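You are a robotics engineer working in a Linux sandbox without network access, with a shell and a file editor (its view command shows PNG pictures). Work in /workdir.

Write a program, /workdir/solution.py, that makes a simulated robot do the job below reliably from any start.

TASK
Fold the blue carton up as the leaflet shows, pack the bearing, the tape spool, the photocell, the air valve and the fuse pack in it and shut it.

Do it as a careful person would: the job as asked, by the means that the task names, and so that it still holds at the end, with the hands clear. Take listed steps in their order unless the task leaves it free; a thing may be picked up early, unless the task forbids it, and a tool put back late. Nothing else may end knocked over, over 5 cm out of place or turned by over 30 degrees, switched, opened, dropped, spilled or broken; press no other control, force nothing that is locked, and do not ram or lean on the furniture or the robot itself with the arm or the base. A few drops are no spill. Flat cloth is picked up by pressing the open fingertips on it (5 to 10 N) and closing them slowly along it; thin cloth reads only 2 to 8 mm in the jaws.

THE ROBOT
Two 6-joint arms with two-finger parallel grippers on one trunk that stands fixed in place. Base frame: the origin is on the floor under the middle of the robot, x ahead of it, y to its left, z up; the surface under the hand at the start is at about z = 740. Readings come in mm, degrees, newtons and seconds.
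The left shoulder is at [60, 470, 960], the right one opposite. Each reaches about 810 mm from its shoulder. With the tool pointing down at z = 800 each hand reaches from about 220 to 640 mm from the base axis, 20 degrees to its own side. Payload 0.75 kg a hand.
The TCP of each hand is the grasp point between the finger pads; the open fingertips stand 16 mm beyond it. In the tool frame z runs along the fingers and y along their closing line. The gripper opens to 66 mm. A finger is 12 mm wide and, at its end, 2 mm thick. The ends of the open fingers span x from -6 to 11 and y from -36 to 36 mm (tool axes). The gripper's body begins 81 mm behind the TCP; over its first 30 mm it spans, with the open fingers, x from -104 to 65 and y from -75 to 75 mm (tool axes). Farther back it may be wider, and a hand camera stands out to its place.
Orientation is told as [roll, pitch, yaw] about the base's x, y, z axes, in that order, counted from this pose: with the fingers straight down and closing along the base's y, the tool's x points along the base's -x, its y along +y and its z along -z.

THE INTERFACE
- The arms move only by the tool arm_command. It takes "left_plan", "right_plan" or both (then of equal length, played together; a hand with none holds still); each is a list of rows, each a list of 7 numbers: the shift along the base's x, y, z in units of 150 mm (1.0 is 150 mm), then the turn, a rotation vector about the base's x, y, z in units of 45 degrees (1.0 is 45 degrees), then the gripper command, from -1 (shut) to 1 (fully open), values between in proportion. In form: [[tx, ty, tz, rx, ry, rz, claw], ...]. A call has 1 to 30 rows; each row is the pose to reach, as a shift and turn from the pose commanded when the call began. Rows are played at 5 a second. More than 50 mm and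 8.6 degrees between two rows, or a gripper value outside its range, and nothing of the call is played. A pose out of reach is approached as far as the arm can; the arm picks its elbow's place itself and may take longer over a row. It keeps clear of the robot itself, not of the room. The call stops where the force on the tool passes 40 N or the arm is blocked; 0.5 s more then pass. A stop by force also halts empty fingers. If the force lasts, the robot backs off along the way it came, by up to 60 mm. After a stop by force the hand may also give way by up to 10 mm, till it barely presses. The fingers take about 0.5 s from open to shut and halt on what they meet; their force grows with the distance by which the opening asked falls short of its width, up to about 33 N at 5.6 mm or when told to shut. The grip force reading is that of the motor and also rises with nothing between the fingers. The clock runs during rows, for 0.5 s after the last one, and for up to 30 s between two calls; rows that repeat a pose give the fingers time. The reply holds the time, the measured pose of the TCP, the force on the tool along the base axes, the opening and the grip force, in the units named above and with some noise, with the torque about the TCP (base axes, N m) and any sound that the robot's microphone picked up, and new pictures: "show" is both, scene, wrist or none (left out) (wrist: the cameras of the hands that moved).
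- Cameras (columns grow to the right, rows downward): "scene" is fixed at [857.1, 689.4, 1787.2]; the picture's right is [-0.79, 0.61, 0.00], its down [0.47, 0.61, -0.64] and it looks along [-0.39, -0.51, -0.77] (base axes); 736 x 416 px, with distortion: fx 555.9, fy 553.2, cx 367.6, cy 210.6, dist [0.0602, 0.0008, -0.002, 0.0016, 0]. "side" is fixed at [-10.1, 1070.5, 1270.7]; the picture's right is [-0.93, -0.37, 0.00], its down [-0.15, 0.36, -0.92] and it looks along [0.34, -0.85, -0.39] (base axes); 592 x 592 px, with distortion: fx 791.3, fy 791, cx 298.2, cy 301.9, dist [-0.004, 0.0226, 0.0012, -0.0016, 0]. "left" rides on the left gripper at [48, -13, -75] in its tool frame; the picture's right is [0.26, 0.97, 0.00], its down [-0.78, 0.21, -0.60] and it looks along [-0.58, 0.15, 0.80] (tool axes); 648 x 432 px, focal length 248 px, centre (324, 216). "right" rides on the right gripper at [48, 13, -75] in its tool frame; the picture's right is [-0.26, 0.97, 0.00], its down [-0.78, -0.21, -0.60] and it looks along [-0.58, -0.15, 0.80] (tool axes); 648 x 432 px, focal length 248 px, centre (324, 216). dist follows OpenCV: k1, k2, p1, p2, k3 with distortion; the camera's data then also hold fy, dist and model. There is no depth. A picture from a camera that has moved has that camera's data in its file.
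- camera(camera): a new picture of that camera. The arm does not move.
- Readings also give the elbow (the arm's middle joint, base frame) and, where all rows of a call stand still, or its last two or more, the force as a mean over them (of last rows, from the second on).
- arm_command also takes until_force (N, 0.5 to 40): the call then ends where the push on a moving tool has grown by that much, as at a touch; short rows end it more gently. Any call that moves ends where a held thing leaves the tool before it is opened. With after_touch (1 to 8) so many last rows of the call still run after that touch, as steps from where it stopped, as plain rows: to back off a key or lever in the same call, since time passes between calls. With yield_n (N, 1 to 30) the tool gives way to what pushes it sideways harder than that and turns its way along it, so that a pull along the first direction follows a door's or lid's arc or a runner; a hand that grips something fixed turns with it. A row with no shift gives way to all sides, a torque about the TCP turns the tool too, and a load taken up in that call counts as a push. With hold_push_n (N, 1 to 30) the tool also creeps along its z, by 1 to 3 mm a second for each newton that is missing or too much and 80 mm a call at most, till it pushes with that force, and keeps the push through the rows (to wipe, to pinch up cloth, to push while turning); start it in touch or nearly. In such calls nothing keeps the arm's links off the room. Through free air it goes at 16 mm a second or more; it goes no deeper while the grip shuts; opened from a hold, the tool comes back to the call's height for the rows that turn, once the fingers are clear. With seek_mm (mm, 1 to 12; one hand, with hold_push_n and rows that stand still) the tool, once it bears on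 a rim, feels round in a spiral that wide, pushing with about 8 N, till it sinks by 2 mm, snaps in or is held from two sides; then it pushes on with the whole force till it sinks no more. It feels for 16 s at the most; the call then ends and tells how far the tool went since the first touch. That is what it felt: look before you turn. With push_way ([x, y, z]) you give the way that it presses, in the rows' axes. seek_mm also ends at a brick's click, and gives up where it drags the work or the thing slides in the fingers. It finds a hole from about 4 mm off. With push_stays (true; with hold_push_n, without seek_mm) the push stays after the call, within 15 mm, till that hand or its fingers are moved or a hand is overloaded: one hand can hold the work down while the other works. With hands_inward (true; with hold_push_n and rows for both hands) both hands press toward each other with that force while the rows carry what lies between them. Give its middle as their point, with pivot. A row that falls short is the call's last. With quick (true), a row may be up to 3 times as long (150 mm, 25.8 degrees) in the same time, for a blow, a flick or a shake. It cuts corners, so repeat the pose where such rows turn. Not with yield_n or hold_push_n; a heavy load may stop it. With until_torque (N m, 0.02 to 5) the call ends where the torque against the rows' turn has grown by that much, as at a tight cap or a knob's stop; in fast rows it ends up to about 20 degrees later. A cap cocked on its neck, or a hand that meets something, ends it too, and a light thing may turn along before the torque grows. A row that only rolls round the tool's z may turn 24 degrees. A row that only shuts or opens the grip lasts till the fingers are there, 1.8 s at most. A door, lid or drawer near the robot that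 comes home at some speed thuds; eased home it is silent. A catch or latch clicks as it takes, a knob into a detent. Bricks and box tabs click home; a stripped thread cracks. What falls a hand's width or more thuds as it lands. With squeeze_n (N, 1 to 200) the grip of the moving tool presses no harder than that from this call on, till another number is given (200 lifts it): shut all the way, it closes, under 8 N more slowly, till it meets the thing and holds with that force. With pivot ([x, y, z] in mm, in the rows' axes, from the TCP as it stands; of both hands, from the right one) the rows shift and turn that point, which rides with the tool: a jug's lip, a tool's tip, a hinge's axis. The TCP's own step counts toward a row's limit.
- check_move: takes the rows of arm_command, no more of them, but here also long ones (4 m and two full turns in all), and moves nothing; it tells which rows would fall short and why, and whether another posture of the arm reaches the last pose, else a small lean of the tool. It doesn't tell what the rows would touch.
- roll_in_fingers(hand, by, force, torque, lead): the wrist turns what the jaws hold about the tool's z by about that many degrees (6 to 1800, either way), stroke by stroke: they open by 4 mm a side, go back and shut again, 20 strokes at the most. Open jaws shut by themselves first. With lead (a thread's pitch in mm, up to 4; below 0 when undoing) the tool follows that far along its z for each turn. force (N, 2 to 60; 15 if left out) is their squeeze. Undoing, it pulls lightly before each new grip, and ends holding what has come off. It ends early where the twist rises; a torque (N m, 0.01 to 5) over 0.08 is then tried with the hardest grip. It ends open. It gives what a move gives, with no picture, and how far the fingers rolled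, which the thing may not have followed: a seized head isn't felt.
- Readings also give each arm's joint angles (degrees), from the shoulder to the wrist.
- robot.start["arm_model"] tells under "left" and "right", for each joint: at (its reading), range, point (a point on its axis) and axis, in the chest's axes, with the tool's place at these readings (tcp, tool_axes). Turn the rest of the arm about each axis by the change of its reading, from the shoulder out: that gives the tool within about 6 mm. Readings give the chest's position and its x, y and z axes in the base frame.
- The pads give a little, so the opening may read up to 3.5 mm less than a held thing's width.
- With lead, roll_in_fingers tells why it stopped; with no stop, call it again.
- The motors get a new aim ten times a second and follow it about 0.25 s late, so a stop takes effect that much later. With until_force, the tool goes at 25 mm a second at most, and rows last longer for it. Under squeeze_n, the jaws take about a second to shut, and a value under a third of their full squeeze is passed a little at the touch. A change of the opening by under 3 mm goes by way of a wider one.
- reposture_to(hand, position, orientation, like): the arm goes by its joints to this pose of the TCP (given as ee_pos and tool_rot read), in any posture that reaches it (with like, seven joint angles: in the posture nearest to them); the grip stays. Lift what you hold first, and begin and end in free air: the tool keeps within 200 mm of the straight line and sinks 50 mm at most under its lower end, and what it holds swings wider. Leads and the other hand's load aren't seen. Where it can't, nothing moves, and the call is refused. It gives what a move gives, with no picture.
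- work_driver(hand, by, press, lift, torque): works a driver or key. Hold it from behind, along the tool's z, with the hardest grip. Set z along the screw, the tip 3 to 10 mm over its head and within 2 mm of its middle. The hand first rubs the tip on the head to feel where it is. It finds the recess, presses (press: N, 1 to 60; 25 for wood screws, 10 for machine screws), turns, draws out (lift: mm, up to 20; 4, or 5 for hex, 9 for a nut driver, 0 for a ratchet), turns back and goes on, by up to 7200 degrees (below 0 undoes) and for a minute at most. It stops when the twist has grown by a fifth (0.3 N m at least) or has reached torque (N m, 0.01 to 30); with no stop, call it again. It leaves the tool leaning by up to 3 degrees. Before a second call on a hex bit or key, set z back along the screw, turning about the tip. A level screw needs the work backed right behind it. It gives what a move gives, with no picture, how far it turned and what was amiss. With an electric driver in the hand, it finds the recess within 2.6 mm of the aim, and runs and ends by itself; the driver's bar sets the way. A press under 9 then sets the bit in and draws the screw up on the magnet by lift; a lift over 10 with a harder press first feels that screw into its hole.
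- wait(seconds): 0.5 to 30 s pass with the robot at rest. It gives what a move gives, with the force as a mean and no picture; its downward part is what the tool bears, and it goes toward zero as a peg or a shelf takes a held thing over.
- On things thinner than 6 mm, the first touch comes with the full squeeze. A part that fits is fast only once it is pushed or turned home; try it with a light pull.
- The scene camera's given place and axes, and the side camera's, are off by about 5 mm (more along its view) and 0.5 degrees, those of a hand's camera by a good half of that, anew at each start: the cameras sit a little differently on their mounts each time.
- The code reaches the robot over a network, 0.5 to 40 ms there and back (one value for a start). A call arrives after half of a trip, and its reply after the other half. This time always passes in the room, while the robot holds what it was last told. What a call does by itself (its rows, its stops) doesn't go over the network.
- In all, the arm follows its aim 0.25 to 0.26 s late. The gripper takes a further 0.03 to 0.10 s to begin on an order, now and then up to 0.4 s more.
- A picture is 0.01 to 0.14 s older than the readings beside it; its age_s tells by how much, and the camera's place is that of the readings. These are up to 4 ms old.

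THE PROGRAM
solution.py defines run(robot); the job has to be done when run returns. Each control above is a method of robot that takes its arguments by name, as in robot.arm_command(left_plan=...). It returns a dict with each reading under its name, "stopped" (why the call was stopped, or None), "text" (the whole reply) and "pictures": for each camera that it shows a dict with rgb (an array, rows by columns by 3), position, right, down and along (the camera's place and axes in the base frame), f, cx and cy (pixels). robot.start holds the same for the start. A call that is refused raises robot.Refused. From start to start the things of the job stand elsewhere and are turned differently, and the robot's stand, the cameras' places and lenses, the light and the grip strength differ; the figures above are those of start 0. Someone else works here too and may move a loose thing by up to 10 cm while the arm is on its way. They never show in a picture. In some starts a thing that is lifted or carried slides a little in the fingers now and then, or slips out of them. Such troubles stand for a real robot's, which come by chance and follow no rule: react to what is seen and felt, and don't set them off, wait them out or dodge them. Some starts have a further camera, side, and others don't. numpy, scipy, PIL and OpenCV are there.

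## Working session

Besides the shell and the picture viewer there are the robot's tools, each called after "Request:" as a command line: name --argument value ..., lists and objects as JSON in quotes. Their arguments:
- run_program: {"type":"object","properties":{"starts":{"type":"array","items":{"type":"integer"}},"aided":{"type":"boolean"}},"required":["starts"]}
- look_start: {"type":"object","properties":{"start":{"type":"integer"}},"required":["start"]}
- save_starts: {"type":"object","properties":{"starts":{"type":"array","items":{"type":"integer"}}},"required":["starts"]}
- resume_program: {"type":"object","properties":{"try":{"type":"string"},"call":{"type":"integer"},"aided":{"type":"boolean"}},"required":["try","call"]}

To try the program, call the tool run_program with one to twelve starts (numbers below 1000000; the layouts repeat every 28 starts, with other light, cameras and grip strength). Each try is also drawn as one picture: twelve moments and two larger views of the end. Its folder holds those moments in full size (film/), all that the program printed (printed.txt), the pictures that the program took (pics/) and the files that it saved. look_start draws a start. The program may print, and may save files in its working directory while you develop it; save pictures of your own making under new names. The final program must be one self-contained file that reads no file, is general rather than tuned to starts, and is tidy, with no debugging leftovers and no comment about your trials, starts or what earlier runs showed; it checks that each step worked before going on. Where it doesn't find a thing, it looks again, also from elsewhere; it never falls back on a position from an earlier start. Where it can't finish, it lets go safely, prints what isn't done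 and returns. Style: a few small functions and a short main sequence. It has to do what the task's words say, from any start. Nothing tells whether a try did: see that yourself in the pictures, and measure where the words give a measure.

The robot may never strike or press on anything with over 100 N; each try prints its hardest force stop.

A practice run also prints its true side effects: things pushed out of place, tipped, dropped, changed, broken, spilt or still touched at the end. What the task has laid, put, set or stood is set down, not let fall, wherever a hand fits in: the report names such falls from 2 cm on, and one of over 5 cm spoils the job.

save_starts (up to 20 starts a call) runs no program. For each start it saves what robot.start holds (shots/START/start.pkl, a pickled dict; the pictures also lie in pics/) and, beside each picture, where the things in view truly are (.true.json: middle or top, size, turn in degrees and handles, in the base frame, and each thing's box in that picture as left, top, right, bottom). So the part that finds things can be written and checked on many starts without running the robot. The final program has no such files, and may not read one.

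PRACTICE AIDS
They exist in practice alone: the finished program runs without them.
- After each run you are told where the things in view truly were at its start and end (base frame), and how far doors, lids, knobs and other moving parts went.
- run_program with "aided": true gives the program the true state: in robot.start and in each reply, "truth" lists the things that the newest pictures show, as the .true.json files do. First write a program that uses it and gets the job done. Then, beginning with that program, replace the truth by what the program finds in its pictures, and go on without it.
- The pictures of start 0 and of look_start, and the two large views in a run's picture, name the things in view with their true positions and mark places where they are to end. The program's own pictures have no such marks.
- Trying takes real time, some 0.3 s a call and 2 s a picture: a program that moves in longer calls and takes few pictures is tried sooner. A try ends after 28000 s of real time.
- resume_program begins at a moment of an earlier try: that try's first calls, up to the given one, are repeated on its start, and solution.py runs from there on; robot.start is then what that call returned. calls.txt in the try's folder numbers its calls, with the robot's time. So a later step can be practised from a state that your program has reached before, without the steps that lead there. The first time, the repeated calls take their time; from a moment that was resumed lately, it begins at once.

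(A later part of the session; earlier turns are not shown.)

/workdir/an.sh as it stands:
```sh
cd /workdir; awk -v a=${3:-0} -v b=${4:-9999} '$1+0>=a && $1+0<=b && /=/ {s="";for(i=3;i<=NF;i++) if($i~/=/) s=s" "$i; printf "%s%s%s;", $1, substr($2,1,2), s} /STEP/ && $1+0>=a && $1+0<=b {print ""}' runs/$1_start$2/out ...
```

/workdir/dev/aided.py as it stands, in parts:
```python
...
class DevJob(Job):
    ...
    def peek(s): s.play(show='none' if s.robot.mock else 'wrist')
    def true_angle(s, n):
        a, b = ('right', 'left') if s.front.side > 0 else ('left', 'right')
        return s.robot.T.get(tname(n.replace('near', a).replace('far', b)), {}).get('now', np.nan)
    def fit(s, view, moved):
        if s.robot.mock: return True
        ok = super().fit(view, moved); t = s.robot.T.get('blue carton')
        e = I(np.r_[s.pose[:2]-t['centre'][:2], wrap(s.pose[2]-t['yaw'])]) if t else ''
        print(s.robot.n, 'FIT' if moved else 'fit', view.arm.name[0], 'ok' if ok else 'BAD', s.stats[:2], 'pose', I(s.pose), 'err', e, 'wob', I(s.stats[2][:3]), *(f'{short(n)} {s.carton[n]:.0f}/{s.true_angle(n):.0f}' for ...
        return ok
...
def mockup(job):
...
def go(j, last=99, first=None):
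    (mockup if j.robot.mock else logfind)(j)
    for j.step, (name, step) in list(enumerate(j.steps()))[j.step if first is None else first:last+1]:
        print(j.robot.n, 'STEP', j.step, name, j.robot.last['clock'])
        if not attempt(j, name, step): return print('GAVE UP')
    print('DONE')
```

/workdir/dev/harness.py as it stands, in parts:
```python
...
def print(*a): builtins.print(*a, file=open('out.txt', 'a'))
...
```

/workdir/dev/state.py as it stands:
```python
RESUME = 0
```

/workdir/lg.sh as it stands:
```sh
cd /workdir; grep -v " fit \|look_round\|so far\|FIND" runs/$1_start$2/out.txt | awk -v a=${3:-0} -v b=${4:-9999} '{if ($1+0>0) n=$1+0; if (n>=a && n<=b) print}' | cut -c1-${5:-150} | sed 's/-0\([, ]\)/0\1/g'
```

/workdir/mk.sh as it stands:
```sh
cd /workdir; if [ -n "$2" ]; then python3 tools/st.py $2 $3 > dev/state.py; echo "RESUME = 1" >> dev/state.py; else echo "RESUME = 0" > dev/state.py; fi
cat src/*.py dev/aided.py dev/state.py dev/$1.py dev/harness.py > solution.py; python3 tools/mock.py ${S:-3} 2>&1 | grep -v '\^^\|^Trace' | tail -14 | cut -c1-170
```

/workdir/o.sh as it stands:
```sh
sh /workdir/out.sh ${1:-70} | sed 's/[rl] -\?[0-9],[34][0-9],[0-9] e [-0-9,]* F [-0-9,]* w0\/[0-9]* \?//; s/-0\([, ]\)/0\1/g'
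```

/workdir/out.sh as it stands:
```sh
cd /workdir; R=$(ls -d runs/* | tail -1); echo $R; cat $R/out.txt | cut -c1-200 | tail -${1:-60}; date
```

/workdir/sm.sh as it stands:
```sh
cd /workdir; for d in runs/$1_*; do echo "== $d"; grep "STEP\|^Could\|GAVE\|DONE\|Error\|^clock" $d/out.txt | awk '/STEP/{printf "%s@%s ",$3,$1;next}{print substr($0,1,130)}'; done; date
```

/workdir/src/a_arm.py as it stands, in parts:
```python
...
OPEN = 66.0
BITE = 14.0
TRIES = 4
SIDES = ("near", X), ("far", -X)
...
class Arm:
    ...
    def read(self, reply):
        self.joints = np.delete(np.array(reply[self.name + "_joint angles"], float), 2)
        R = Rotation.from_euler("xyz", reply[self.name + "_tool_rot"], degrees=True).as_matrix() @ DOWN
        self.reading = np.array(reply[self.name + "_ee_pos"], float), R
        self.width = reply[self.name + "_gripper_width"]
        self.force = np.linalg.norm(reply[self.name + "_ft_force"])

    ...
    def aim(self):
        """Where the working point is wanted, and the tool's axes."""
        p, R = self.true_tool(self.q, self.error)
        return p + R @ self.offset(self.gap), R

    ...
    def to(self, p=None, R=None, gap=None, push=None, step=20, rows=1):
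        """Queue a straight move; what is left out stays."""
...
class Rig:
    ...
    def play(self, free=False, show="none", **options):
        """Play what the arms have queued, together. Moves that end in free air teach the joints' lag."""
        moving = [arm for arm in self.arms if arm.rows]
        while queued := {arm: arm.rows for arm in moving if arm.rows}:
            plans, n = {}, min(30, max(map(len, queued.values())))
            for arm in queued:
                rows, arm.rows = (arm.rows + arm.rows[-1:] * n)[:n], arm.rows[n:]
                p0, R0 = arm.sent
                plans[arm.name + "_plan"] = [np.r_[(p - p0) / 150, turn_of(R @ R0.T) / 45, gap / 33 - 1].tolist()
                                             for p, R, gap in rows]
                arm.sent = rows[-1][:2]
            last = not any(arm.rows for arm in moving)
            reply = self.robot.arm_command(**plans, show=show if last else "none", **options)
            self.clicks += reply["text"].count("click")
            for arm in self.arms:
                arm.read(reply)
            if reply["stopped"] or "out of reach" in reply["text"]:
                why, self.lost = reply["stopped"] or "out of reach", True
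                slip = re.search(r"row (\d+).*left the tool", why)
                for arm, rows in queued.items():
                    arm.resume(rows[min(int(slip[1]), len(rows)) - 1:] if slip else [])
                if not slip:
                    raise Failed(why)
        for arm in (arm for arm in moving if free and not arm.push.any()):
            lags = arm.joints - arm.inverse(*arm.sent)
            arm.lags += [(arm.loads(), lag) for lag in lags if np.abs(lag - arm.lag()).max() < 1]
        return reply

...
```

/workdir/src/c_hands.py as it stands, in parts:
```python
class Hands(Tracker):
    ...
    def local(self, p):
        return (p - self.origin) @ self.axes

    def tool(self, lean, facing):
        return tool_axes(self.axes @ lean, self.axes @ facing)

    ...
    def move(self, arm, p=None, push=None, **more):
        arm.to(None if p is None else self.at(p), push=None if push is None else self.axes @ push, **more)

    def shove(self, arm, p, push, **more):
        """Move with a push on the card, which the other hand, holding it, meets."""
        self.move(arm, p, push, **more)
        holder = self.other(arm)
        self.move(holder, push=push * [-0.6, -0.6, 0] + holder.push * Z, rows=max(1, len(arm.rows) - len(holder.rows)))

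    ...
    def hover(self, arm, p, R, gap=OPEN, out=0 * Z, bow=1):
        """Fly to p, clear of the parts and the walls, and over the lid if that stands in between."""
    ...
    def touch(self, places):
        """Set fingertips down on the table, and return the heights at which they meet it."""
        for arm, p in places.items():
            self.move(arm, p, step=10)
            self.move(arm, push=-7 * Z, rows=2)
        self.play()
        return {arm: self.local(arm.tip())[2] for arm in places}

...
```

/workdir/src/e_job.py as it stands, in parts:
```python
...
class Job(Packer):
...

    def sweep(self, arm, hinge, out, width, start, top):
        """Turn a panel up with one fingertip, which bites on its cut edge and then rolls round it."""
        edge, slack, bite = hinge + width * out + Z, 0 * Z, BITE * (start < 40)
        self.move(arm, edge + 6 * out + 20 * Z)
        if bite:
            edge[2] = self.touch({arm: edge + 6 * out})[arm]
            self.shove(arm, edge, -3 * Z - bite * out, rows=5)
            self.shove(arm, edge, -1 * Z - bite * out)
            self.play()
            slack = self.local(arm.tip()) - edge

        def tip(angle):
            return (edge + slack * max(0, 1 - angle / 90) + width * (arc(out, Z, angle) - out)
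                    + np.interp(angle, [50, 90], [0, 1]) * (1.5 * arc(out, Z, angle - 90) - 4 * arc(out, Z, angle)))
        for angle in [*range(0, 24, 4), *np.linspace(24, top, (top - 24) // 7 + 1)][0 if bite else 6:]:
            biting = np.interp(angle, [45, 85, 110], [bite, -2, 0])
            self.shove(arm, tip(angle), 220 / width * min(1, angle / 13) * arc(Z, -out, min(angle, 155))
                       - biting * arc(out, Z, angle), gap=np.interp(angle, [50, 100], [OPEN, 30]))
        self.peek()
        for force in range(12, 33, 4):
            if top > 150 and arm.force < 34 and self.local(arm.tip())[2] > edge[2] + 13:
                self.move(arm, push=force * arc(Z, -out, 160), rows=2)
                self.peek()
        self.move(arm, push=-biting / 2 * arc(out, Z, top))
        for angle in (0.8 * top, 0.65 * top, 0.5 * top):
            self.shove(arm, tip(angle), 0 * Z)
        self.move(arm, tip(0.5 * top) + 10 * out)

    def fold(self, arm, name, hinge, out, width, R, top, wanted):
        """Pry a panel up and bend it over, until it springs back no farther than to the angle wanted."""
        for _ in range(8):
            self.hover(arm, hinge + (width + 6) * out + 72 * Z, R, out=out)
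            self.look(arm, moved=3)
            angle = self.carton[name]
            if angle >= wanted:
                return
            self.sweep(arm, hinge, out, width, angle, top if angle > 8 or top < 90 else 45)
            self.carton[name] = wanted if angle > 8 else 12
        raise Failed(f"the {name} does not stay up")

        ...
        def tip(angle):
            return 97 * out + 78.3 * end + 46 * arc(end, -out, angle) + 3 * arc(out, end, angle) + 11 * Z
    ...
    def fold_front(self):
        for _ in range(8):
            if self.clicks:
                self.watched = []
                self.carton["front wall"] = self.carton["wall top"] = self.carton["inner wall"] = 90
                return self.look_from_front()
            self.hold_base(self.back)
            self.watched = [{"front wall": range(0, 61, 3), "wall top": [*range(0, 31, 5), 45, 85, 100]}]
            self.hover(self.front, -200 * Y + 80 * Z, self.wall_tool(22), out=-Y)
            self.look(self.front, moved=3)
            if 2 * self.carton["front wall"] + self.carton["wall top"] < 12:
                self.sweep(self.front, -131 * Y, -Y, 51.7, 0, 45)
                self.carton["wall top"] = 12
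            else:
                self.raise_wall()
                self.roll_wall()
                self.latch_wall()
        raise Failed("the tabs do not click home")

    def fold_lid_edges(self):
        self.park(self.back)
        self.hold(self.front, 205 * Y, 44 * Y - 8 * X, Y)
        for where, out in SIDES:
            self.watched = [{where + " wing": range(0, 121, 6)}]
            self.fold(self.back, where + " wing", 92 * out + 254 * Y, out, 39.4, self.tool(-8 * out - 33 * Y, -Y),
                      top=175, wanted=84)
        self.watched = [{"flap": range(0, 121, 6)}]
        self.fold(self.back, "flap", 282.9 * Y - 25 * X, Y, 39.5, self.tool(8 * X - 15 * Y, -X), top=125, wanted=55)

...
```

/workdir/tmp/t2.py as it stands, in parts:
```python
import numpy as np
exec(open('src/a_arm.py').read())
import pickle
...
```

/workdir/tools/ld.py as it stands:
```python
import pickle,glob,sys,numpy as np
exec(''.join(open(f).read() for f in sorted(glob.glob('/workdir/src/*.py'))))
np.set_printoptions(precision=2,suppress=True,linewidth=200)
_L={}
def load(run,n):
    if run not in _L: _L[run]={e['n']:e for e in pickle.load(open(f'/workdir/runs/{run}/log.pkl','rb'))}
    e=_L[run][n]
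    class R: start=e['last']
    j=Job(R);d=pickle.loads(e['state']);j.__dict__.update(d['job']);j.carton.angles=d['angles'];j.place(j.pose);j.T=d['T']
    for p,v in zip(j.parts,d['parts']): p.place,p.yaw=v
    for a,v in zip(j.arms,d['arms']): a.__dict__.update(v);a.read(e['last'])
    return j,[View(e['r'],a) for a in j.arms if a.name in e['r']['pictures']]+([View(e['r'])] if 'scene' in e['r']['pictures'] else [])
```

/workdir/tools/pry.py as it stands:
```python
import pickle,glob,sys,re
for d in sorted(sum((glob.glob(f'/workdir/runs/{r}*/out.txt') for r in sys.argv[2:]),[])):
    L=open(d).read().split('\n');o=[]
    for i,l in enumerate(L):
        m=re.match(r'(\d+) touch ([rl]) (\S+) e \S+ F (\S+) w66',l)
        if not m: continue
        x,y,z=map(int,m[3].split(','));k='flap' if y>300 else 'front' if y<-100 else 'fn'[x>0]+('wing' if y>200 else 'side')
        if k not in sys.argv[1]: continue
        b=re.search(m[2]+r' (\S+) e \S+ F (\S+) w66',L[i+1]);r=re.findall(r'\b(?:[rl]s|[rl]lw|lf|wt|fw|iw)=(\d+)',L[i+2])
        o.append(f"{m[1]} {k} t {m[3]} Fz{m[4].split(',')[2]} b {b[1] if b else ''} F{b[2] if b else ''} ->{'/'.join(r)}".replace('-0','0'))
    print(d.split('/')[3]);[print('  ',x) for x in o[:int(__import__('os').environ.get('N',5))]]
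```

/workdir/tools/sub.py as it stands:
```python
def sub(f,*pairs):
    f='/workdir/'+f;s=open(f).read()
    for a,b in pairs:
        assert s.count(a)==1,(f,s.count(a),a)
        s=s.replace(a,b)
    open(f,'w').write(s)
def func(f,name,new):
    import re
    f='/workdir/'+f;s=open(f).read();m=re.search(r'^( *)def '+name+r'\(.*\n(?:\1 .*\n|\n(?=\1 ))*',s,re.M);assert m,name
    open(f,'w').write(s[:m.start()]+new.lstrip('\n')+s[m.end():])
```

View /workdir/tmp/m.png

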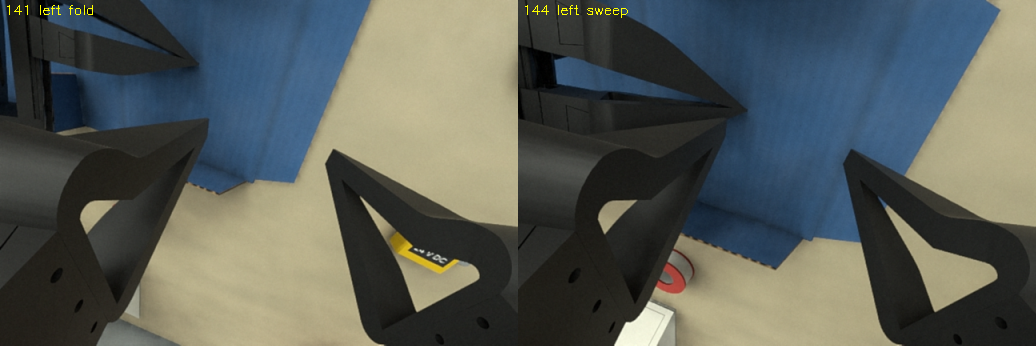

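```bash
cd /workdir && cat > tmp/t.py <<'EOF'
exec(open('tools/ld.py').read())
for n in (8,50,94,104,110,114,134,150):
    j,v=load('085_start79',n);print(n,j.arms[1].error)
for r,n in (('085_start79',113),('085_start79',117),('085_start82',122),('085_start60',107),('085_start82',144)):
    j,v=load(r,n);v=[w for w in v if w.arm is j.back][0];a=j.local(j.back.tip());ok=j.fit(v,3);print(r,n,a,j.local(j.back.tip()),j.stats[:2])
EOF
python3 tmp/t.py; N=20 python3 tools/pry.py nwing,fwing,flap,nside,fside,front 085_start79;  sh an.sh 085 79 135 205 | cut -c1-500; sh lg.sh 085 79 200 205 200
```

```text
8 [0. 0. 0. 0. 0. 0. 0. 0. 0. 0. 0. 0. 0. 0. 0. 0. 0. 0. 0.]
50 [ 0.16  0.16  0.13 -0.98 -0.74  4.86 -2.68 -2.24 -0.7   0.14 -0.21  0.56 -0.74 -3.73  1.31  2.98 -0.14 -0.08  0.03]
94 [ 0.11  0.15  0.   -0.99 -0.66  4.77 -2.42 -2.76 -0.76  0.12 -0.22  0.07 -0.66 -3.81  1.31  3.07 -0.16 -0.04  0.02]
104 [ 0.1   0.17 -0.02 -0.99 -0.65  4.78 -2.37 -2.94 -0.7   0.12 -0.21 -0.01 -0.68 -3.81  1.31  3.07 -0.16 -0.04  0.02]
110 [ 0.1   0.1   0.03 -1.02 -0.65  4.74 -2.41 -2.12 -0.93  0.11 -0.2  -0.16 -1.04 -3.82  1.26  2.95 -0.2  -0.04  0.04]
114 [ 0.08  0.1   0.12 -1.03 -0.72  4.7  -2.42 -1.96 -0.62  0.12 -0.22 -0.17 -0.82 -3.85  1.24  2.99 -0.22 -0.05  0.05]
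134 [ 0.07  0.09  0.22 -1.03 -0.79  4.68 -2.42 -1.85 -0.25  0.13 -0.24 -0.21 -0.6  -3.87  1.22  3.01 -0.23 -0.05  0.05]
150 [ 0.07  0.08  0.23 -1.04 -0.79  4.68 -2.43 -1.85 -0.28  0.13 -0.24 -0.22 -0.54 -3.86  1.22  3.01 -0.23 -0.05  0.05]
085_start79 113 [ 99.57 268.07  26.57] [101.09 266.71  26.18] (107, 102)
085_start79 117 [ 99.61 268.11  26.07] [ 98.69 266.14  25.95] (109, 102)
085_start82 122 [ 96.29 266.94  30.53] [100.05 264.26  30.2 ] (177, 169)
085_start60 107 [ 96.69 268.47  29.1 ] [ 99.88 265.56  28.88] (146, 136)
085_start82 144 [ -7.41 279.85  28.7 ] [ -7.57 279.01  28.57] (66, 66)
085_start79
   17 nside t 152,42,-4 Fz2 b 142,44,-5 F18,12,8 ->30
   21 nside t 152,43,-3 Fz2 b 144,45,-5 F21,15,9 ->146
   79 front t -1,-188,2 Fz15 b 0,-182,2 F7,-18,2 ->20/26
   83 front t 1,-189,2 Fz17 b 7,-171,3 F6,-11,3 ->13/20/23
   111 nwing t 138,256,-2 Fz2 b 136,257,-2 F22,9,9 ->1
   115 nwing t 137,256,-2 Fz3 b 136,257,-3 F25,14,19 ->
   119 nwing t 138,256,-2 Fz4 b 137,257,-3 F26,12,13 ->
   123 nwing t 138,255,-2 Fz3 b 136,257,-2 F22,12,16 ->
   127 nwing t 139,256,-2 Fz3 b 136,258,-3 F24,12,16 ->
   131 nwing t 139,255,-2 Fz3 b 135,258,-3 F22,12,16 ->
   135 nwing t 136,254,1 Fz12 b 130,256,1 F19,5,6 ->37
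   139 nwing t 138,255,1 Fz15 b 127,258,1 F15,5,6 ->64
   155 nwing t 138,254,1 Fz14 b 118,260,3 F7,2,2 ->172
   173 flap t -25,329,2 Fz17 b -25,321,2 F7,15,6 ->
   177 flap t -25,327,2 Fz16 b -25,321,2 F7,15,3 ->
   181 flap t -25,328,2 Fz15 b -25,321,2 F10,16,4 ->
   185 flap t -26,328,2 Fz16 b -25,321,2 F10,17,8 ->
   189 flap t -26,329,2 Fz16 b -25,322,2 F8,17,3 ->
   193 flap t -26,329,2 Fz12 b -24,322,2 F5,15,4 ->
   197 flap t -25,329,2 Fz14 b -26,322,2 F2,14,7 ->
137sw rlw=37;138fo rlw=13;141sw rlw=64;146lo rlw=31;157sw rlw=172;158fo rlw=90;162sw llw=14;166sw llw=172;167fo llw=90;168sw llw=169;169fo llw=78;170sw llw=172;171fo llw=97;203sw lf=8;
200 fold r -26,331,74 e -1,2,2 F -2,0,2 w66/0 l 2,208,5 e -1,3,0 F 2,-7,19 w0/25
200 FIT r ok (55, 55) pose 374,69,189 err 0,-4,-1 wob 0,0,0 f 2/1
201 touch r -26,329,2 e -1,1,1 F 3,2,14 w66/0
202 sweep r -25,322,2 e 0,0,0 F 8,15,3 w66/0 l 2,208,4 e -1,3,0 F -2,-3,16 w0/24
203 sweep r -10,273,26 e 15,-37,-4 F -5,-2,1 w66/0 l 2,209,5 e 0,4,1 F 1,-2,0 w0/0 [372, 72, 742, -170, 0] lf=8
203    !! stopped in row 10 (left hand): the force on the tool passed its limit at 40 N (the readings are from after the stop); the commanded pose is now the measured one
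Could not fold the lid's wings and flap: stopped in row 10 (left hand): the force on the tool passed its limit at 40 N (the readings are from after the stop); the commanded pose is now the measured on
204 let_go l 0,197,70 e -2,-11,-50 F -10,19,-17 w66/0
205 let_go r -8,275,117 e 1,2,-4 F -1,0,-5 w66/0
GAVE UP
clock 648.3
```

```bash
cd /workdir && cat > tmp/e.py <<'EOF'
exec(open('tools/sub.py').read())
sub('src/a_arm.py',('''        while queued := {arm: arm.rows for arm in moving if arm.rows}:
            plans, n = {}, min(30, max(map(len, queued.values())))
''','''        while any(arm.rows for arm in moving):
            queued = {arm: arm.rows or [(*arm.sent, arm.gap)] for arm in moving}
            plans, n = {}, min(30, max(map(len, queued.values())))
'''))
sub('src/e_job.py',('''    def sweep(self, arm, hinge, out, width, start, top):''','''    def sweep(self, arm, hinge, out, width, start, top, misses):'''),
('''        edge, slack, bite = hinge + width * out + Z, 0 * Z, BITE * (start < 40)
        self.move(arm, edge + 6 * out + 20 * Z)
        if bite:
            edge[2] = self.touch({arm: edge + 6 * out})[arm]
''','''        edge, slack, bite = hinge + width * out + Z, 0 * Z, min(700 / width + 2 * misses, 22) * (start < 40)
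        gap = min(OPEN, 11 / abs(arm.aim()[1][2, 1]))
        self.move(arm, edge + 6 * out + 20 * Z, gap=gap)
        if bite:
            edge[2] = self.touch({arm: edge + 6 * out})[arm]
            if edge[2] < -0.5 and misses % 2:  # beyond the table's rim, which may keep the fingertip off the card
                edge[2] = 2.5
'''),('[50, 100], [OPEN, 30]','[50, 100], [gap, 30]'),
('''        for _ in range(8):
            self.hover(arm, hinge''','''        for tries in range(8):
            self.hover(arm, hinge'''),
('''            self.sweep(arm, hinge, out, width, angle, top if angle > 8 or top < 90 else 45)
''','''            self.sweep(arm, hinge, out, width, angle, *((top, 0) if angle > 8 else (45, tries)))
'''),
('''        for _ in range(8):
            if self.clicks:''','''        for tries in range(8):
            if self.clicks:'''),('51.7, 0, 45)','51.7, 0, 55, tries)'),
('44 * Y - 8 * X, Y)','44 * Y - 8 * X, Y, 21)'))
sub('src/a_arm.py',('BITE = 14.0\n',''))
EOF
python3 tmp/e.py; cat > dev/i5.py <<'EOF'
TRIES=2
def main(j):
    (mockup if j.robot.mock else logfind)(j)
    j.move(j.front,push=-21*Z,rows=2)
    j.fold(j.back, "flap", 282.9 * Y - 25 * X, Y, 39.5, j.tool(8 * X - 15 * Y, -X), top=125, wanted=55)
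    go(j,99,8)
EOF
S=26 sh mk.sh i5 085_start82 141
```

```text
    try: main(job)
  File "/workdir/solution.py", line 1297, in main
    go(j,99,8)
  File "/workdir/solution.py", line 1288, in go
    if not attempt(j, name, step): return print('GAVE UP')
  File "/workdir/solution.py", line 1226, in attempt
    step()
  File "/workdir/solution.py", line 1138, in raise_back
    self.look(arm)
  File "/workdir/solution.py", line 712, in look
    reply = self.play(free=True, show="wrist")
  File "/workdir/solution.py", line 250, in play
    arm.sent = rows[-1][:2]
IndexError: list index out of range
```

Request:
resume_program --try "085_start82" --call 141 --aided true

```text
start 82: the program ran to its end; ended at 524 s after 32 calls; force stops 0; side effects: kit box lid is still touched; picture: runs/086_start82/film.png
truly, at the start (base frame, mm): blue carton middle [495.0, -214.0, 741.0], turned 22.0 degrees; bearing middle [328.0, 162.0, 749.0], turned -136.0 degrees; blue carton inside top [494.0, -212.0, 743.0], turned 22.0 degrees; tape spool middle [601.0, 71.0, 749.0], turned -102.0 degrees; photocell middle [551.0, 229.0, 749.0], turned 78.0 degrees; air valve middle [312.0, -373.0, 750.0], turned 26.0 degrees; fuse pack middle [380.0, -460.0, 749.0], turned 135.0 degrees; blue carton lid flap middle [383.0, 67.0, 741.0], turned to 0.0 degrees (shut 90.0, open 0.0); blue carton lid middle [419.0, -22.0, 741.0], turned to 0.0 degrees (shut 90.0, open 0.0); blue carton left lid wing middle [315.0, -60.0, 741.0], turned to 0.0 degrees (shut 90.0, open 0.0); blue carton left side middle [382.0, -258.0, 741.0], turned to 0.0 degrees (shut 90.0, open 0.0); blue carton left front ear middle [422.0, -358.0, 741.0], turned to -0.0 degrees (shut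 90.0, open 0.0); blue carton left back ear middle [344.0, -161.0, 741.0], turned to 0.0 degrees (shut 90.0, open 0.0); blue carton right lid wing middle [520.0, 21.0, 741.0], turned to 0.0 degrees (shut 90.0, open 0.0); blue carton back wall middle [456.0, -116.0, 741.0], turned to -0.0 degrees (shut 90.0, open 0.0); blue carton front wall middle [534.0, -312.0, 741.0], turned to -0.0 degrees (shut 90.0, open 0.0)
truly, at the end (base frame, mm): blue carton middle [396.0, -70.0, 742.0], turned -2.0 degrees; bearing middle [330.0, 386.0, 749.0], turned -136.0 degrees; blue carton inside top [396.0, -68.0, 743.0], turned -2.0 degrees; tape spool middle [601.0, 71.0, 749.0], turned -102.0 degrees; photocell middle [496.0, 393.0, 749.0], turned 82.0 degrees; air valve middle [312.0, -373.0, 750.0], turned 26.0 degrees; fuse pack middle [380.0, -460.0, 749.0], turned 135.0 degrees; blue carton lid middle [402.0, 136.0, 741.0], turned to 0.1 degrees (shut 90.0, open 0.0); blue carton lid flap middle [404.0, 232.0, 741.0], turned to 0.1 degrees (shut 90.0, open 0.0); blue carton left lid wing middle [310.0, 142.0, 760.0], turned to 89.9 degrees (shut 90.0, open 0.0); blue carton right lid wing middle [494.0, 137.0, 760.0], turned to 90.0 degrees (shut 90.0, open 0.0); blue carton back wall middle [399.0, 36.0, 741.0], turned to -0.1 degrees (shut 90.0, open 0.0); blue carton left back ear middle [329.0, 9.0, 765.0], turned to 91.9 degrees (shut 90.0, open 0.0); blue carton right back ear middle [468.0, 7.0, 766.0], turned to 89.4 degrees (shut 90.0, open 0.0); blue carton left side middle [300.0, -68.0, 766.0], turned to 91.3 degrees (shut 90.0, open 0.0); blue carton right side middle [493.0, -73.0, 766.0], turned to 89.9 degrees (shut 90.0, open 0.0)
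truly, parts that move: blue carton lid flap turns from 90 (shut) to 0 (open) degrees: 0 at the start, 0 to 0.2 on the way, 0.1 at the end; blue carton lid turns from 90 (shut) to 0 (open) degrees: 0 at the start, -0.2 to 0.1 on the way, 0.1 at the end; blue carton left lid wing turns from 90 (shut) to 0 (open) degrees: 0 at the start, 0 to 172 on the way, 89.9 at the end; blue carton left side turns from 90 (shut) to 0 (open) degrees: 0 at the start, 0 to 161.3 on the way, 91.3 at the end; blue carton left front ear turns from 90 (shut) to 0 (open) degrees: -0 at the start, -78.9 to 170.2 on the way, 89.6 at the end; blue carton left back ear turns from 90 (shut) to 0 (open) degrees: 0 at the start, -78.8 to 172 on the way, 91.9 at the end; blue carton right lid wing turns from 90 (shut) to 0 (open) degrees: 0 at the start, 0 to 172 on the way, 90 at the end; blue carton back wall turns from 90 (shut) to 0 (open) degrees: -0 at the start, -0.1 to 0.2 on the way, -0.1 at the end
```

```bash
cd /workdir && sh sm.sh 086; sh lg.sh 086 82 141 300 170
```

```text
== runs/086_start82
clock 523.5
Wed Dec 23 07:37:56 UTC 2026
142 fold r -1,208,4 e -2,2,1 F -5,6,23 w0/16 l -25,328,74 e 0,-1,2 F 0,1,3 w66/0 [400, -71, 741, -1, 0]
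142 FIT l ok (85, 84) pose 401,-71,-1 err 1,0,0 wob 0,0,0 f 2/0
143 touch l -26,329,2 e -1,1,1 F 2,2,15 w42/0
144 sweep r 2,206,5 e -2,2,1 F -2,-10,25 w0/15 l -24,322,3 e 1,0,0 F -1,16,2 w46/7
145 sweep r 2,207,5 e -2,3,1 F -4,-4,20 w0/16 l -3,276,27 e 21,-35,-3 F 0,0,-5 w43/0 [400, -71, 742, -1, 0]
146 fold r 2,207,5 e -2,2,1 F 0,0,23 w0/15 l -24,329,72 e 1,0,0 F 2,2,2 w66/0
146 FIT l ok (91, 90) pose 401,-70,-1 err 1,1,0 wob 0,0,0 f 0/0
147 touch l -24,327,2 e 1,-1,1 F 4,2,13 w42/0
148 sweep r 2,206,5 e -2,2,1 F -2,-10,22 w0/16 l -24,322,3 e 1,0,0 F 6,21,6 w47/8
149 sweep r 2,206,5 e -2,3,1 F 3,-11,22 w0/16 l -2,273,28 e 22,-37,-3 F 0,0,-4 w43/0
150 fold r 2,206,5 e -2,2,1 F 0,2,22 w0/16 l -24,330,72 e 1,2,0 F 5,3,2 w66/0
150 FIT l ok (87, 86) pose 401,-70,-1 err 1,1,0 wob 0,0,0 f 0/0
151 touch l -27,328,2 e -2,0,1 F 1,1,13 w42/0
152 sweep r 2,206,5 e -2,2,1 F -7,-3,20 w0/16 l -25,322,3 e 0,-1,0 F 2,21,2 w46/9
153 sweep r 3,207,5 e -2,3,1 F -4,-4,21 w0/16 l 1,271,25 e 26,-39,-6 F 0,-1,-5 w42/0 [399, -71, 742, -1, 0]
154 fold r 3,207,5 e -2,3,1 F 3,-5,26 w0/16 l -25,329,72 e 0,1,0 F 1,0,2 w66/0 [399, -71, 741, -1, 0]
154 FIT l ok (92, 90) pose 400,-70,-1 err 1,1,0 wob 0,0,0 f 0/0
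155 touch l -26,329,2 e -1,1,1 F 1,0,11 w43/0
156 sweep r 2,206,5 e -2,3,1 F -4,-8,22 w0/16 l -24,321,3 e 1,-1,0 F 5,21,3 w47/9
157 sweep r 3,207,5 e -1,3,1 F -4,-3,19 w0/15 l 2,269,25 e 26,-41,-5 F -1,-1,-4 w42/0 [398, -71, 742, -1, 0]
158 fold r 3,207,5 e -1,3,1 F -4,4,22 w0/15 l -25,330,73 e 0,1,1 F 2,2,2 w66/0 [398, -71, 741, -1, 0]
158 FIT l ok (86, 85) pose 399,-70,-1 err 1,1,0 wob 0,0,0 f 0/0
159 touch l -25,328,2 e 0,-1,1 F 3,2,13 w42/0
160 sweep r 3,207,5 e -1,3,1 F 3,-16,23 w0/16 l -24,322,3 e 1,-1,0 F 6,23,5 w46/9
161 sweep r 3,208,5 e -1,4,1 F -4,-3,21 w0/16 l 1,269,27 e 25,-41,-4 F -1,0,-5 w42/0 [397, -70, 742, -1, 0]
162 fold r 3,208,5 e -1,4,1 F 0,0,25 w0/15 l -24,330,72 e 1,1,0 F 6,2,1 w66/0 [397, -70, 741, -1, 0]
162 FIT l ok (87, 86) pose 399,-69,-1 err 2,1,0 wob 0,0,0 f 1/0
163 touch l -26,328,2 e -1,0,1 F 3,3,14 w42/0
164 sweep r 2,207,5 e -1,4,1 F 1,-13,24 w0/15 l -26,322,3 e -1,-1,0 F 4,21,5 w47/9
165 sweep r 3,207,5 e -1,5,1 F -1,-8,20 w0/15 l 0,270,25 e 25,-41,-6 F -1,0,-5 w43/0 [397, -70, 742, -1, 0]
166 fold r 3,207,5 e -1,4,1 F 0,1,21 w0/16 l -24,329,70 e 1,1,-2 F 2,1,2 w66/0
166 FIT l ok (87, 86) pose 398,-69,-1 err 1,1,0 wob 0,0,0 f 0/0
167 touch l -25,328,2 e 0,-1,1 F -1,0,12 w42/0
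168 sweep r 2,207,5 e -1,4,1 F -2,-8,22 w0/16 l -24,322,3 e 1,0,0 F 6,22,4 w47/9
169 sweep r 3,208,5 e -1,4,1 F 0,-10,22 w0/16 l 1,269,27 e 26,-42,-4 F 0,-1,-4 w42/0
170 fold r 3,207,5 e -1,4,1 F 2,-2,23 w0/16 l -25,329,72 e 0,1,0 F 4,1,2 w66/0
170 FIT l ok (91, 90) pose 398,-70,-1 err 1,0,0 wob 0,0,0 f 0/0
171 touch l -25,328,2 e 0,0,1 F 3,2,11 w42/0
172 sweep r 2,207,4 e -1,4,1 F 0,-12,23 w0/15 l -24,322,3 e 1,0,0 F 2,21,4 w47/9
173 sweep r 3,208,5 e -1,5,1 F -3,-6,23 w0/16 l 1,268,26 e 25,-42,-5 F 0,0,-5 w43/0 [396, -70, 742, -2, 0]
Traceback (most recent call last):
  File "solution.py", line 1344, in run
    try: main(job)
         ~~~~^^^^^
  File "solution.py", line 1296, in main
    j.fold(j.back, "flap", 282.9 * Y - 25 * X, Y, 39.5, j.tool(8 * X - 15 * Y, -X), top=125, wanted=55)
    ~~~~~~^^^^^^^^^^^^^^^^^^^^^^^^^^^^^^^^^^^^^^^^^^^^^^^^^^^^^^^^^^^^^^^^^^^^^^^^^^^^^^^^^^^^^^^^^^^^^
  File "solution.py", line 983, in fold
    raise Failed(f"the {name} does not stay up")
<run_path>.Failed: the flap does not stay up

clock 523.5
```

```bash
cd /workdir && cat > tmp/e.py <<'EOF'
exec(open('tools/sub.py').read())
sub('src/a_arm.py',('''            for arm in queued:
                rows, arm.rows = (arm.rows + arm.rows[-1:] * n)[:n], arm.rows[n:]
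''','''            for arm, rows in queued.items():
                rows, arm.rows = (rows + rows[-1:] * n)[:n], rows[n:]
'''))
EOF
python3 tmp/e.py; cat > dev/i6.py <<'EOF'
def main(j):
    if j.robot.mock: mockup(j)
    a=j.back
    def P(): j.peek(); print('     tip',j.local(a.tip()),'flap',j.true_angle('flap'))
    a.to(); P(); e=np.array([-25,322.4,j.local(a.tip())[2]])
    for f,b in ((7,6),(7,14),(3,14),(1,14),(0,14)): j.shove(a,e,-f*Z-b*Y,rows=2); P()
    for z in (1,2,3,5,8): j.shove(a,e+z*Z,z*.6*Z-14*Y); P()
EOF
S=26 sh mk.sh i6 086_start82 143
```

```text
ok 154 calls 9 s
```

Request:
resume_program --try "086_start82" --call 143 --aided true

```text
start 82: the program ran to its end; ended at 458 s after 11 calls; force stops 0; side effects: kit box lid is still touched; picture: runs/087_start82/film.png
truly, at the start (base frame, mm): blue carton middle [495.0, -214.0, 741.0], turned 22.0 degrees; bearing middle [328.0, 162.0, 749.0], turned -136.0 degrees; blue carton inside top [494.0, -212.0, 743.0], turned 22.0 degrees; tape spool middle [601.0, 71.0, 749.0], turned -102.0 degrees; photocell middle [551.0, 229.0, 749.0], turned 78.0 degrees; air valve middle [312.0, -373.0, 750.0], turned 26.0 degrees; fuse pack middle [380.0, -460.0, 749.0], turned 135.0 degrees; blue carton lid flap middle [383.0, 67.0, 741.0], turned to 0.0 degrees (shut 90.0, open 0.0); blue carton lid middle [419.0, -22.0, 741.0], turned to 0.0 degrees (shut 90.0, open 0.0); blue carton left lid wing middle [315.0, -60.0, 741.0], turned to 0.0 degrees (shut 90.0, open 0.0); blue carton left side middle [382.0, -258.0, 741.0], turned to 0.0 degrees (shut 90.0, open 0.0); blue carton left front ear middle [422.0, -358.0, 741.0], turned to -0.0 degrees (shut 90.0, open 0.0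); blue carton left back ear middle [344.0, -161.0, 741.0], turned to 0.0 degrees (shut 90.0, open 0.0); blue carton right lid wing middle [520.0, 21.0, 741.0], turned to 0.0 degrees (shut 90.0, open 0.0); blue carton back wall middle [456.0, -116.0, 741.0], turned to -0.0 degrees (shut 90.0, open 0.0); blue carton front wall middle [534.0, -312.0, 741.0], turned to -0.0 degrees (shut 90.0, open 0.0)
truly, at the end (base frame, mm): blue carton middle [400.0, -71.0, 742.0], turned -1.0 degrees; bearing middle [330.0, 386.0, 749.0], turned -136.0 degrees; blue carton inside top [400.0, -70.0, 743.0], turned -1.0 degrees; tape spool middle [601.0, 71.0, 749.0], turned -102.0 degrees; photocell middle [496.0, 393.0, 749.0], turned 82.0 degrees; air valve middle [312.0, -373.0, 750.0], turned 26.0 degrees; fuse pack middle [380.0, -460.0, 749.0], turned 135.0 degrees; blue carton lid middle [403.0, 135.0, 741.0], turned to 0.1 degrees (shut 90.0, open 0.0); blue carton lid flap middle [405.0, 231.0, 742.0], turned to 0.6 degrees (shut 90.0, open 0.0); blue carton left lid wing middle [311.0, 139.0, 760.0], turned to 89.9 degrees (shut 90.0, open 0.0); blue carton back wall middle [402.0, 34.0, 741.0], turned to -0.1 degrees (shut 90.0, open 0.0); blue carton right lid wing middle [495.0, 137.0, 760.0], turned to 90.1 degrees (shut 90.0, open 0.0); blue carton left back ear middle [332.0, 7.0, 765.0], turned to 92.0 degrees (shut 90.0, open 0.0); blue carton right back ear middle [471.0, 6.0, 765.0], turned to 89.5 degrees (shut 90.0, open 0.0); blue carton left side middle [304.0, -70.0, 766.0], turned to 91.3 degrees (shut 90.0, open 0.0); blue carton right side middle [497.0, -73.0, 766.0], turned to 90.0 degrees (shut 90.0, open 0.0)
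truly, parts that move: blue carton lid flap turns from 90 (shut) to 0 (open) degrees: 0 at the start, 0 to 5.9 on the way, 0.6 at the end; blue carton lid turns from 90 (shut) to 0 (open) degrees: 0 at the start, 0 to 0.1 on the way, 0.1 at the end; blue carton left lid wing turns from 90 (shut) to 0 (open) degrees: 0 at the start, 0 to 89.9 on the way, 89.9 at the end; blue carton left side turns from 90 (shut) to 0 (open) degrees: 0 at the start, 0 to 91.3 on the way, 91.3 at the end; blue carton left front ear turns from 90 (shut) to 0 (open) degrees: -0 at the start, -0 to -0 on the way, -0 at the end; blue carton left back ear turns from 90 (shut) to 0 (open) degrees: 0 at the start, 0 to 92 on the way, 92 at the end; blue carton right lid wing turns from 90 (shut) to 0 (open) degrees: 0 at the start, 0 to 90.1 on the way, 90.1 at the end; blue carton back wall turns from 90 (shut) to 0 (open) degrees: -0 at the start, -0.1 to -0 on the way, -0.1 at the end
```

```bash
cd /workdir && sh o.sh 50 | sed 's/r [0-9],20[0-9],[0-9] e [-0-9,]* F [-0-9,]* w0\/1.//'; sed -n 1,30p tools/pv.py; R=087_start82 python3 tools/pv.py 3 4 350,150,440,230 144:left 146:left 150:left
```

```text
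runs/087_start82
144 P l -26,329,2 e -1,1,1 F 1,1,16 w42/0 [400, -71, 742, -1, 0]
     tip [-26.2 329.1   2.2] flap 0.2
145 P  l -26,329,2 e -1,7,0 F 8,12,16 w44/2
     tip [-26.2 329.3   2.2] flap 0.2
146 P  l -25,322,2 e 0,0,0 F 6,15,12 w45/5
     tip [-25.5 322.1   2.3] flap 0.1
147 P  l -25,322,2 e 0,0,0 F 7,16,7 w45/5 [400, -71, 741, -1, 0]
     tip [-25.5 322.1   2.4] flap 0.1
148 P  l -25,322,2 e 0,0,0 F -1,14,8 w45/5 [400, -71, 742, -1, 0]
     tip [-25.4 322.    2.4] flap 0.1
149 P  l -25,322,2 e 0,0,0 F -2,13,6 w45/6
     tip [-25.4 322.    2.3] flap 0.1
150 P  l -25,322,2 e 0,0,-1 F 1,12,-2 w45/6
     tip [-25.4 322.    2.3] flap 0.1
151 P  l -25,322,3 e 0,0,-2 F -5,10,-6 w46/6
     tip [-25.4 322.    2.6] flap 0.5
152 P  l -26,322,3 e -1,0,-2 F -2,12,-6 w46/6
     tip [-25.6 322.2   2.9] flap 0.9
153 P  l -25,322,6 e 0,-1,-1 F -5,11,-7 w46/6 lf=6
     tip [-25.5 321.9   6.1] flap 5.9
154 P  l -13,288,18 e 12,-34,8 F 0,-1,-5 w43/0 lf=1
     tip [-12.8 288.3  18.1] flap 0.6
clock 458.1
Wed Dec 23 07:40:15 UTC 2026
import sys,glob,pickle,os,numpy as np,cv2
if os.path.exists('/workdir/tmp/m.png'): os.remove('/workdir/tmp/m.png')
d=sorted(glob.glob(f"/workdir/runs/{os.environ.get('R','')}*"))[-1];L={e['n']:e for e in pickle.load(open(d+'/log.pkl','rb'))}
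cols,sc,crop=int(sys.argv[1]),float(sys.argv[2]),sys.argv[3];T=[]
for a in sys.argv[4:]:
    n,*c=a.split(':');P=L[int(n)]['r']['pictures']
    for k in c or P:
        im=P[k]['rgb'][...,::-1]
        if crop!='-': x0,y0,x1,y1=map(int,crop.split(','));im=im[y0:y1,x0:x1]
        im=cv2.resize(im,None,fx=sc,fy=sc,interpolation=cv2.INTER_AREA if sc<1 else cv2.INTER_CUBIC);cv2.putText(im,f"{n} {k} {L[int(n)]['tag']}",(4,14),0,.45,(0,255,255));T.append(im)
h=max(t.shape[0] for t in T);w=max(t.shape[1] for t in T);M=np.zeros((h*-(-len(T)//cols),w*cols,3),np.uint8)
for i,t in enumerate(T): M[i//cols*h:,i%cols*w:][:t.shape[0],:t.shape[1]]=t
cv2.imwrite('/workdir/tmp/m.png',M)
```

View /workdir/tmp/m.png

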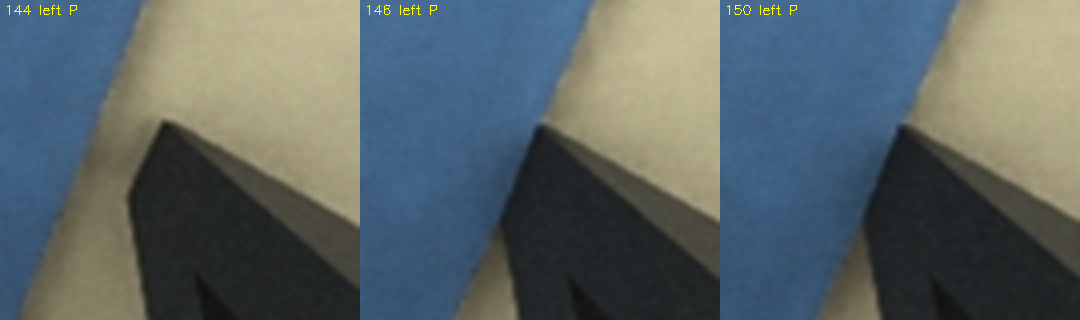

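```bash
cd /workdir && cat > tmp/e.py <<'EOF'
exec(open('tools/sub.py').read())
sub('src/e_job.py',('''            self.shove(arm, edge, -3 * Z - bite * out, rows=5)
            self.shove(arm, edge, -1 * Z - bite * out)
''','''            self.shove(arm, edge, -7 * Z - bite * out, rows=4)
            self.shove(arm, edge, -2 * Z - bite * out, rows=4)
'''),('edge[2] = 2.5','edge[2] = 4'),('self.tool(8 * X - 15 * Y, -X)','self.tool(16 * X - 15 * Y, -X)'))
sub('dev/i5.py',('8 * X - 15','16 * X - 15'))
EOF
python3 tmp/e.py; S=26 sh mk.sh i5 085_start82 141
```

```text
ok 211 calls 207 s
  pack.set_aside.pick left limit (12, [36, 66, 39, 0, 47, 2])
```

Request:
resume_program --try "085_start82" --call 141 --aided true

```text
start 82: the program ran to its end; ended at 581 s after 38 calls; force stops 0; side effects: none; picture: runs/088_start82/film.png
truly, at the start (base frame, mm): blue carton middle [495.0, -214.0, 741.0], turned 22.0 degrees; bearing middle [328.0, 162.0, 749.0], turned -136.0 degrees; blue carton inside top [494.0, -212.0, 743.0], turned 22.0 degrees; tape spool middle [601.0, 71.0, 749.0], turned -102.0 degrees; photocell middle [551.0, 229.0, 749.0], turned 78.0 degrees; air valve middle [312.0, -373.0, 750.0], turned 26.0 degrees; fuse pack middle [380.0, -460.0, 749.0], turned 135.0 degrees; blue carton lid flap middle [383.0, 67.0, 741.0], turned to 0.0 degrees (shut 90.0, open 0.0); blue carton lid middle [419.0, -22.0, 741.0], turned to 0.0 degrees (shut 90.0, open 0.0); blue carton left lid wing middle [315.0, -60.0, 741.0], turned to 0.0 degrees (shut 90.0, open 0.0); blue carton left side middle [382.0, -258.0, 741.0], turned to 0.0 degrees (shut 90.0, open 0.0); blue carton left front ear middle [422.0, -358.0, 741.0], turned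 to -0.0 degrees (shut 90.0, open 0.0); blue carton left back ear middle [344.0, -161.0, 741.0], turned to 0.0 degrees (shut 90.0, open 0.0); blue carton right lid wing middle [520.0, 21.0, 741.0], turned to 0.0 degrees (shut 90.0, open 0.0); blue carton back wall middle [456.0, -116.0, 741.0], turned to -0.0 degrees (shut 90.0, open 0.0); blue carton front wall middle [534.0, -312.0, 741.0], turned to -0.0 degrees (shut 90.0, open 0.0)
truly, at the end (base frame, mm): blue carton middle [400.0, -76.0, 741.0], turned -6.0 degrees; bearing middle [330.0, 386.0, 749.0], turned -136.0 degrees; blue carton inside top [400.0, -74.0, 743.0], turned -6.0 degrees; tape spool middle [601.0, 71.0, 749.0], turned -102.0 degrees; photocell middle [496.0, 393.0, 749.0], turned 82.0 degrees; air valve middle [312.0, -373.0, 750.0], turned 26.0 degrees; fuse pack middle [380.0, -460.0, 749.0], turned 135.0 degrees; blue carton right lid wing middle [510.0, 85.0, 830.0], turned to 88.7 degrees (shut 90.0, open 0.0); blue carton lid flap middle [424.0, 155.0, 885.0], turned to 64.1 degrees (shut 90.0, open 0.0); blue carton lid middle [419.0, 105.0, 814.0], turned to 16.3 degrees (shut 90.0, open 0.0); blue carton right back ear middle [477.0, -5.0, 765.0], turned to 89.4 degrees (shut 90.0, open 0.0); blue carton wall top middle [392.0, -154.0, 789.0], turned to 93.1 degrees (shut 90.0, open 0.0); blue carton front wall middle [391.0, -157.0, 766.0], turned to 89.4 degrees (shut 90.0, open 0.0); blue carton inner wall middle [392.0, -150.0, 766.0], turned to 86.0 degrees (shut 90.0, open 0.0); blue carton back wall middle [411.0, 27.0, 752.0], turned to 26.0 degrees (shut 90.0, open 0.0); blue carton right side middle [496.0, -86.0, 766.0], turned to 89.9 degrees (shut 90.0, open 0.0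)
truly, parts that move: blue carton lid flap turns from 90 (shut) to 0 (open) degrees: 0 at the start, 0 to 127.7 on the way, 64.1 at the end; blue carton lid turns from 90 (shut) to 0 (open) degrees: 0 at the start, 0 to 41.1 on the way, 16.3 at the end; blue carton left lid wing turns from 90 (shut) to 0 (open) degrees: 0 at the start, 0 to 89.9 on the way, 89.8 at the end; blue carton left side turns from 90 (shut) to 0 (open) degrees: 0 at the start, 0 to 91.3 on the way, 91.3 at the end; blue carton left front ear turns from 90 (shut) to 0 (open) degrees: -0 at the start, -0 to -0 on the way, -0 at the end; blue carton left back ear turns from 90 (shut) to 0 (open) degrees: 0 at the start, 0 to 92 on the way, 91.9 at the end; blue carton right lid wing turns from 90 (shut) to 0 (open) degrees: 0 at the start, 0 to 90.1 on the way, 88.7 at the end; blue carton back wall turns from 90 (shut) to 0 (open) degrees: -0 at the start, -0.1 to 82.3 on the way, 26 at the end
```

```bash
cd /workdir && sh sm.sh 088; sh lg.sh 088 82 141 300 170 | grep -v FIT; grep FIND runs/088*/out.txt | cut -c1-100 | head -20
```

```text
== runs/088_start82
8@156 9@165 Could not pack the tape spool: the tape spool is not to be seen
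Could not pack the tape spool: the tape spool is not to be seen
GAVE UP
clock 580.8
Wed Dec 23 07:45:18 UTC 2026
142 fold r -1,208,5 e -2,2,1 F -3,4,22 w0/16 l -24,329,72 e 1,0,0 F 4,2,2 w66/0
143 touch l -26,329,2 e -1,1,1 F 5,2,13 w42/0
144 sweep r 2,207,5 e -2,2,1 F -2,-8,23 w0/15 l -25,322,2 e 0,0,0 F 7,19,3 w46/8
145 sweep r 2,207,5 e -2,3,1 F -4,-4,22 w0/16 l -5,274,28 e 20,-37,-2 F 1,1,-4 w43/0
146 fold r 2,207,5 e -2,3,1 F -2,2,22 w0/16 l -24,328,72 e 1,0,0 F 6,3,1 w66/0
147 touch l -23,328,2 e 2,-1,1 F 3,0,14 w42/0
148 sweep r 2,206,5 e -2,3,1 F -7,-2,20 w0/16 l -23,322,3 e 2,0,0 F 6,21,3 w46/8
149 sweep r 2,206,5 e -2,2,1 F 3,-12,22 w0/16 l -2,272,27 e 22,-38,-3 F -1,0,-4 w43/0 lf=2
150 fold r 2,206,5 e -2,2,1 F -1,2,21 w0/16 l -23,329,73 e 2,1,1 F 5,3,2 w66/0
151 touch l -26,329,2 e -1,1,1 F -3,-1,14 w42/0
152 sweep r 2,206,5 e -2,2,1 F -3,-9,23 w0/16 l -24,322,2 e 1,-1,0 F 5,22,4 w47/8
153 sweep r 3,207,4 e -2,3,1 F -2,-9,22 w0/16 l -10,286,26 e 14,-25,-5 F -1,6,-5 w44/3 lf=85
154 fold r 3,206,4 e -2,3,1 F 3,-4,25 w0/16 l -24,330,72 e 1,1,0 F 4,2,2 w66/0 [400, -71, 741, -1, 0] lf=42
155 sweep r 2,207,4 e -2,3,1 F 1,-5,23 w0/16 l -22,263,31 e 3,-1,1 F 6,6,4 w31/1 [400, -71, 742, -1, 0] lf=128
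156 fold r 2,207,4 e -2,3,1 F 1,-1,23 w0/15 l -25,329,73 e 0,1,1 F 5,2,2 w66/0 [400, -71, 741, -1, 0] lf=64
156 STEP 8 fold the back wall up 484.4
157 hold r -1,-10,46 e -1,0,1 F 0,0,3 w0/15
158 hold r -1,-9,5 e -1,1,1 F 1,-2,19 w0/16
159 raise_back l 0,331,129 e 0,1,-1 F 3,1,2 w66/0
160 raise_back r -1,-7,5 e  F 0,-8,21 w0/16 l 7,256,73 e  F 3,13,-3 w66/0
161 raise_back r -1,-7,5 e -2,1,1 F -1,0,20 w0/15 l 0,330,130 e 0,0,0 F 4,3,2 w66/0 [401, -71, 741, -1, 0]
162 raise_back r -1,-10,5 e  F 5,-6,21 w0/16 l 4,180,149 e  F 0,0,-6 w0/17
163 raise_back r -1,-10,5 e -3,0,1 F 4,-3,19 w0/16 l 3,13,167 e 3,-2,-2 F 4,6,0 w0/17
164 raise_back r -1,-10,5 e -3,0,1 F 3,-2,20 w0/16 l 19,327,101 e  F 0,0,-5 w66/0
165 raise_back r -1,-10,5 e -3,0,1 F 2,-2,19 w0/16 l 1,330,128 e 1,0,-2 F -1,-1,-4 w66/0 [403, -72, 741, -2, 0] bw=32
165 STEP 9 pack the tape spool 526.6
166 spot r 1,-230,129 e 1,0,-1 F -6,3,-2 w66/0 l -170,163,66 e -1,-2,3 F -1,-1,3 w66/0 [400, -76, 741, -6, 0] rlw=89 l=17 bw=27
Could not pack the tape spool: the tape spool is not to be seen
167 let_go l -169,164,117 e 0,1,-3 F -2,-2,-4 w66/0
168 let_go r 0,-231,143 e -1,0,-2 F -1,1,-6 w66/0
177 spot r -1,-230,131 e -1,0,1 F -6,3,-1 w66/0 l -158,181,68 e 0,-1,4 F 0,0,2 w66/0
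Could not pack the tape spool: the tape spool is not to be seen
178 let_go l -159,180,122 e -1,0,1 F -3,-1,-5 w66/0
179 let_go r -2,-231,145 e -1,-1,0 F -1,1,-5 w66/0
GAVE UP
clock 580.8
166 FIND tape spool False 0.33
176 FIND tape spool True 0.86 602,73 err 1,2 yaw 0 z [740.0, 758.0] 0
176 FIND photocell True 0.89 495,387 err -1,-6 yaw 0 z [740.0, 759.0] 0
176 FIND fuse pack True 0.71 380,-454 err 0,6 yaw -3 z [740.0, 759.0] 0
176 FIND bearing True 0.83 330,386 err 0,0 yaw -0 z [740.0, 758.0] 0
176 FIND air valve True 0.83 312,-371 err 0,2 yaw 2 z [740.0, 761.0] 0
177 FIND tape spool False 0.12
```

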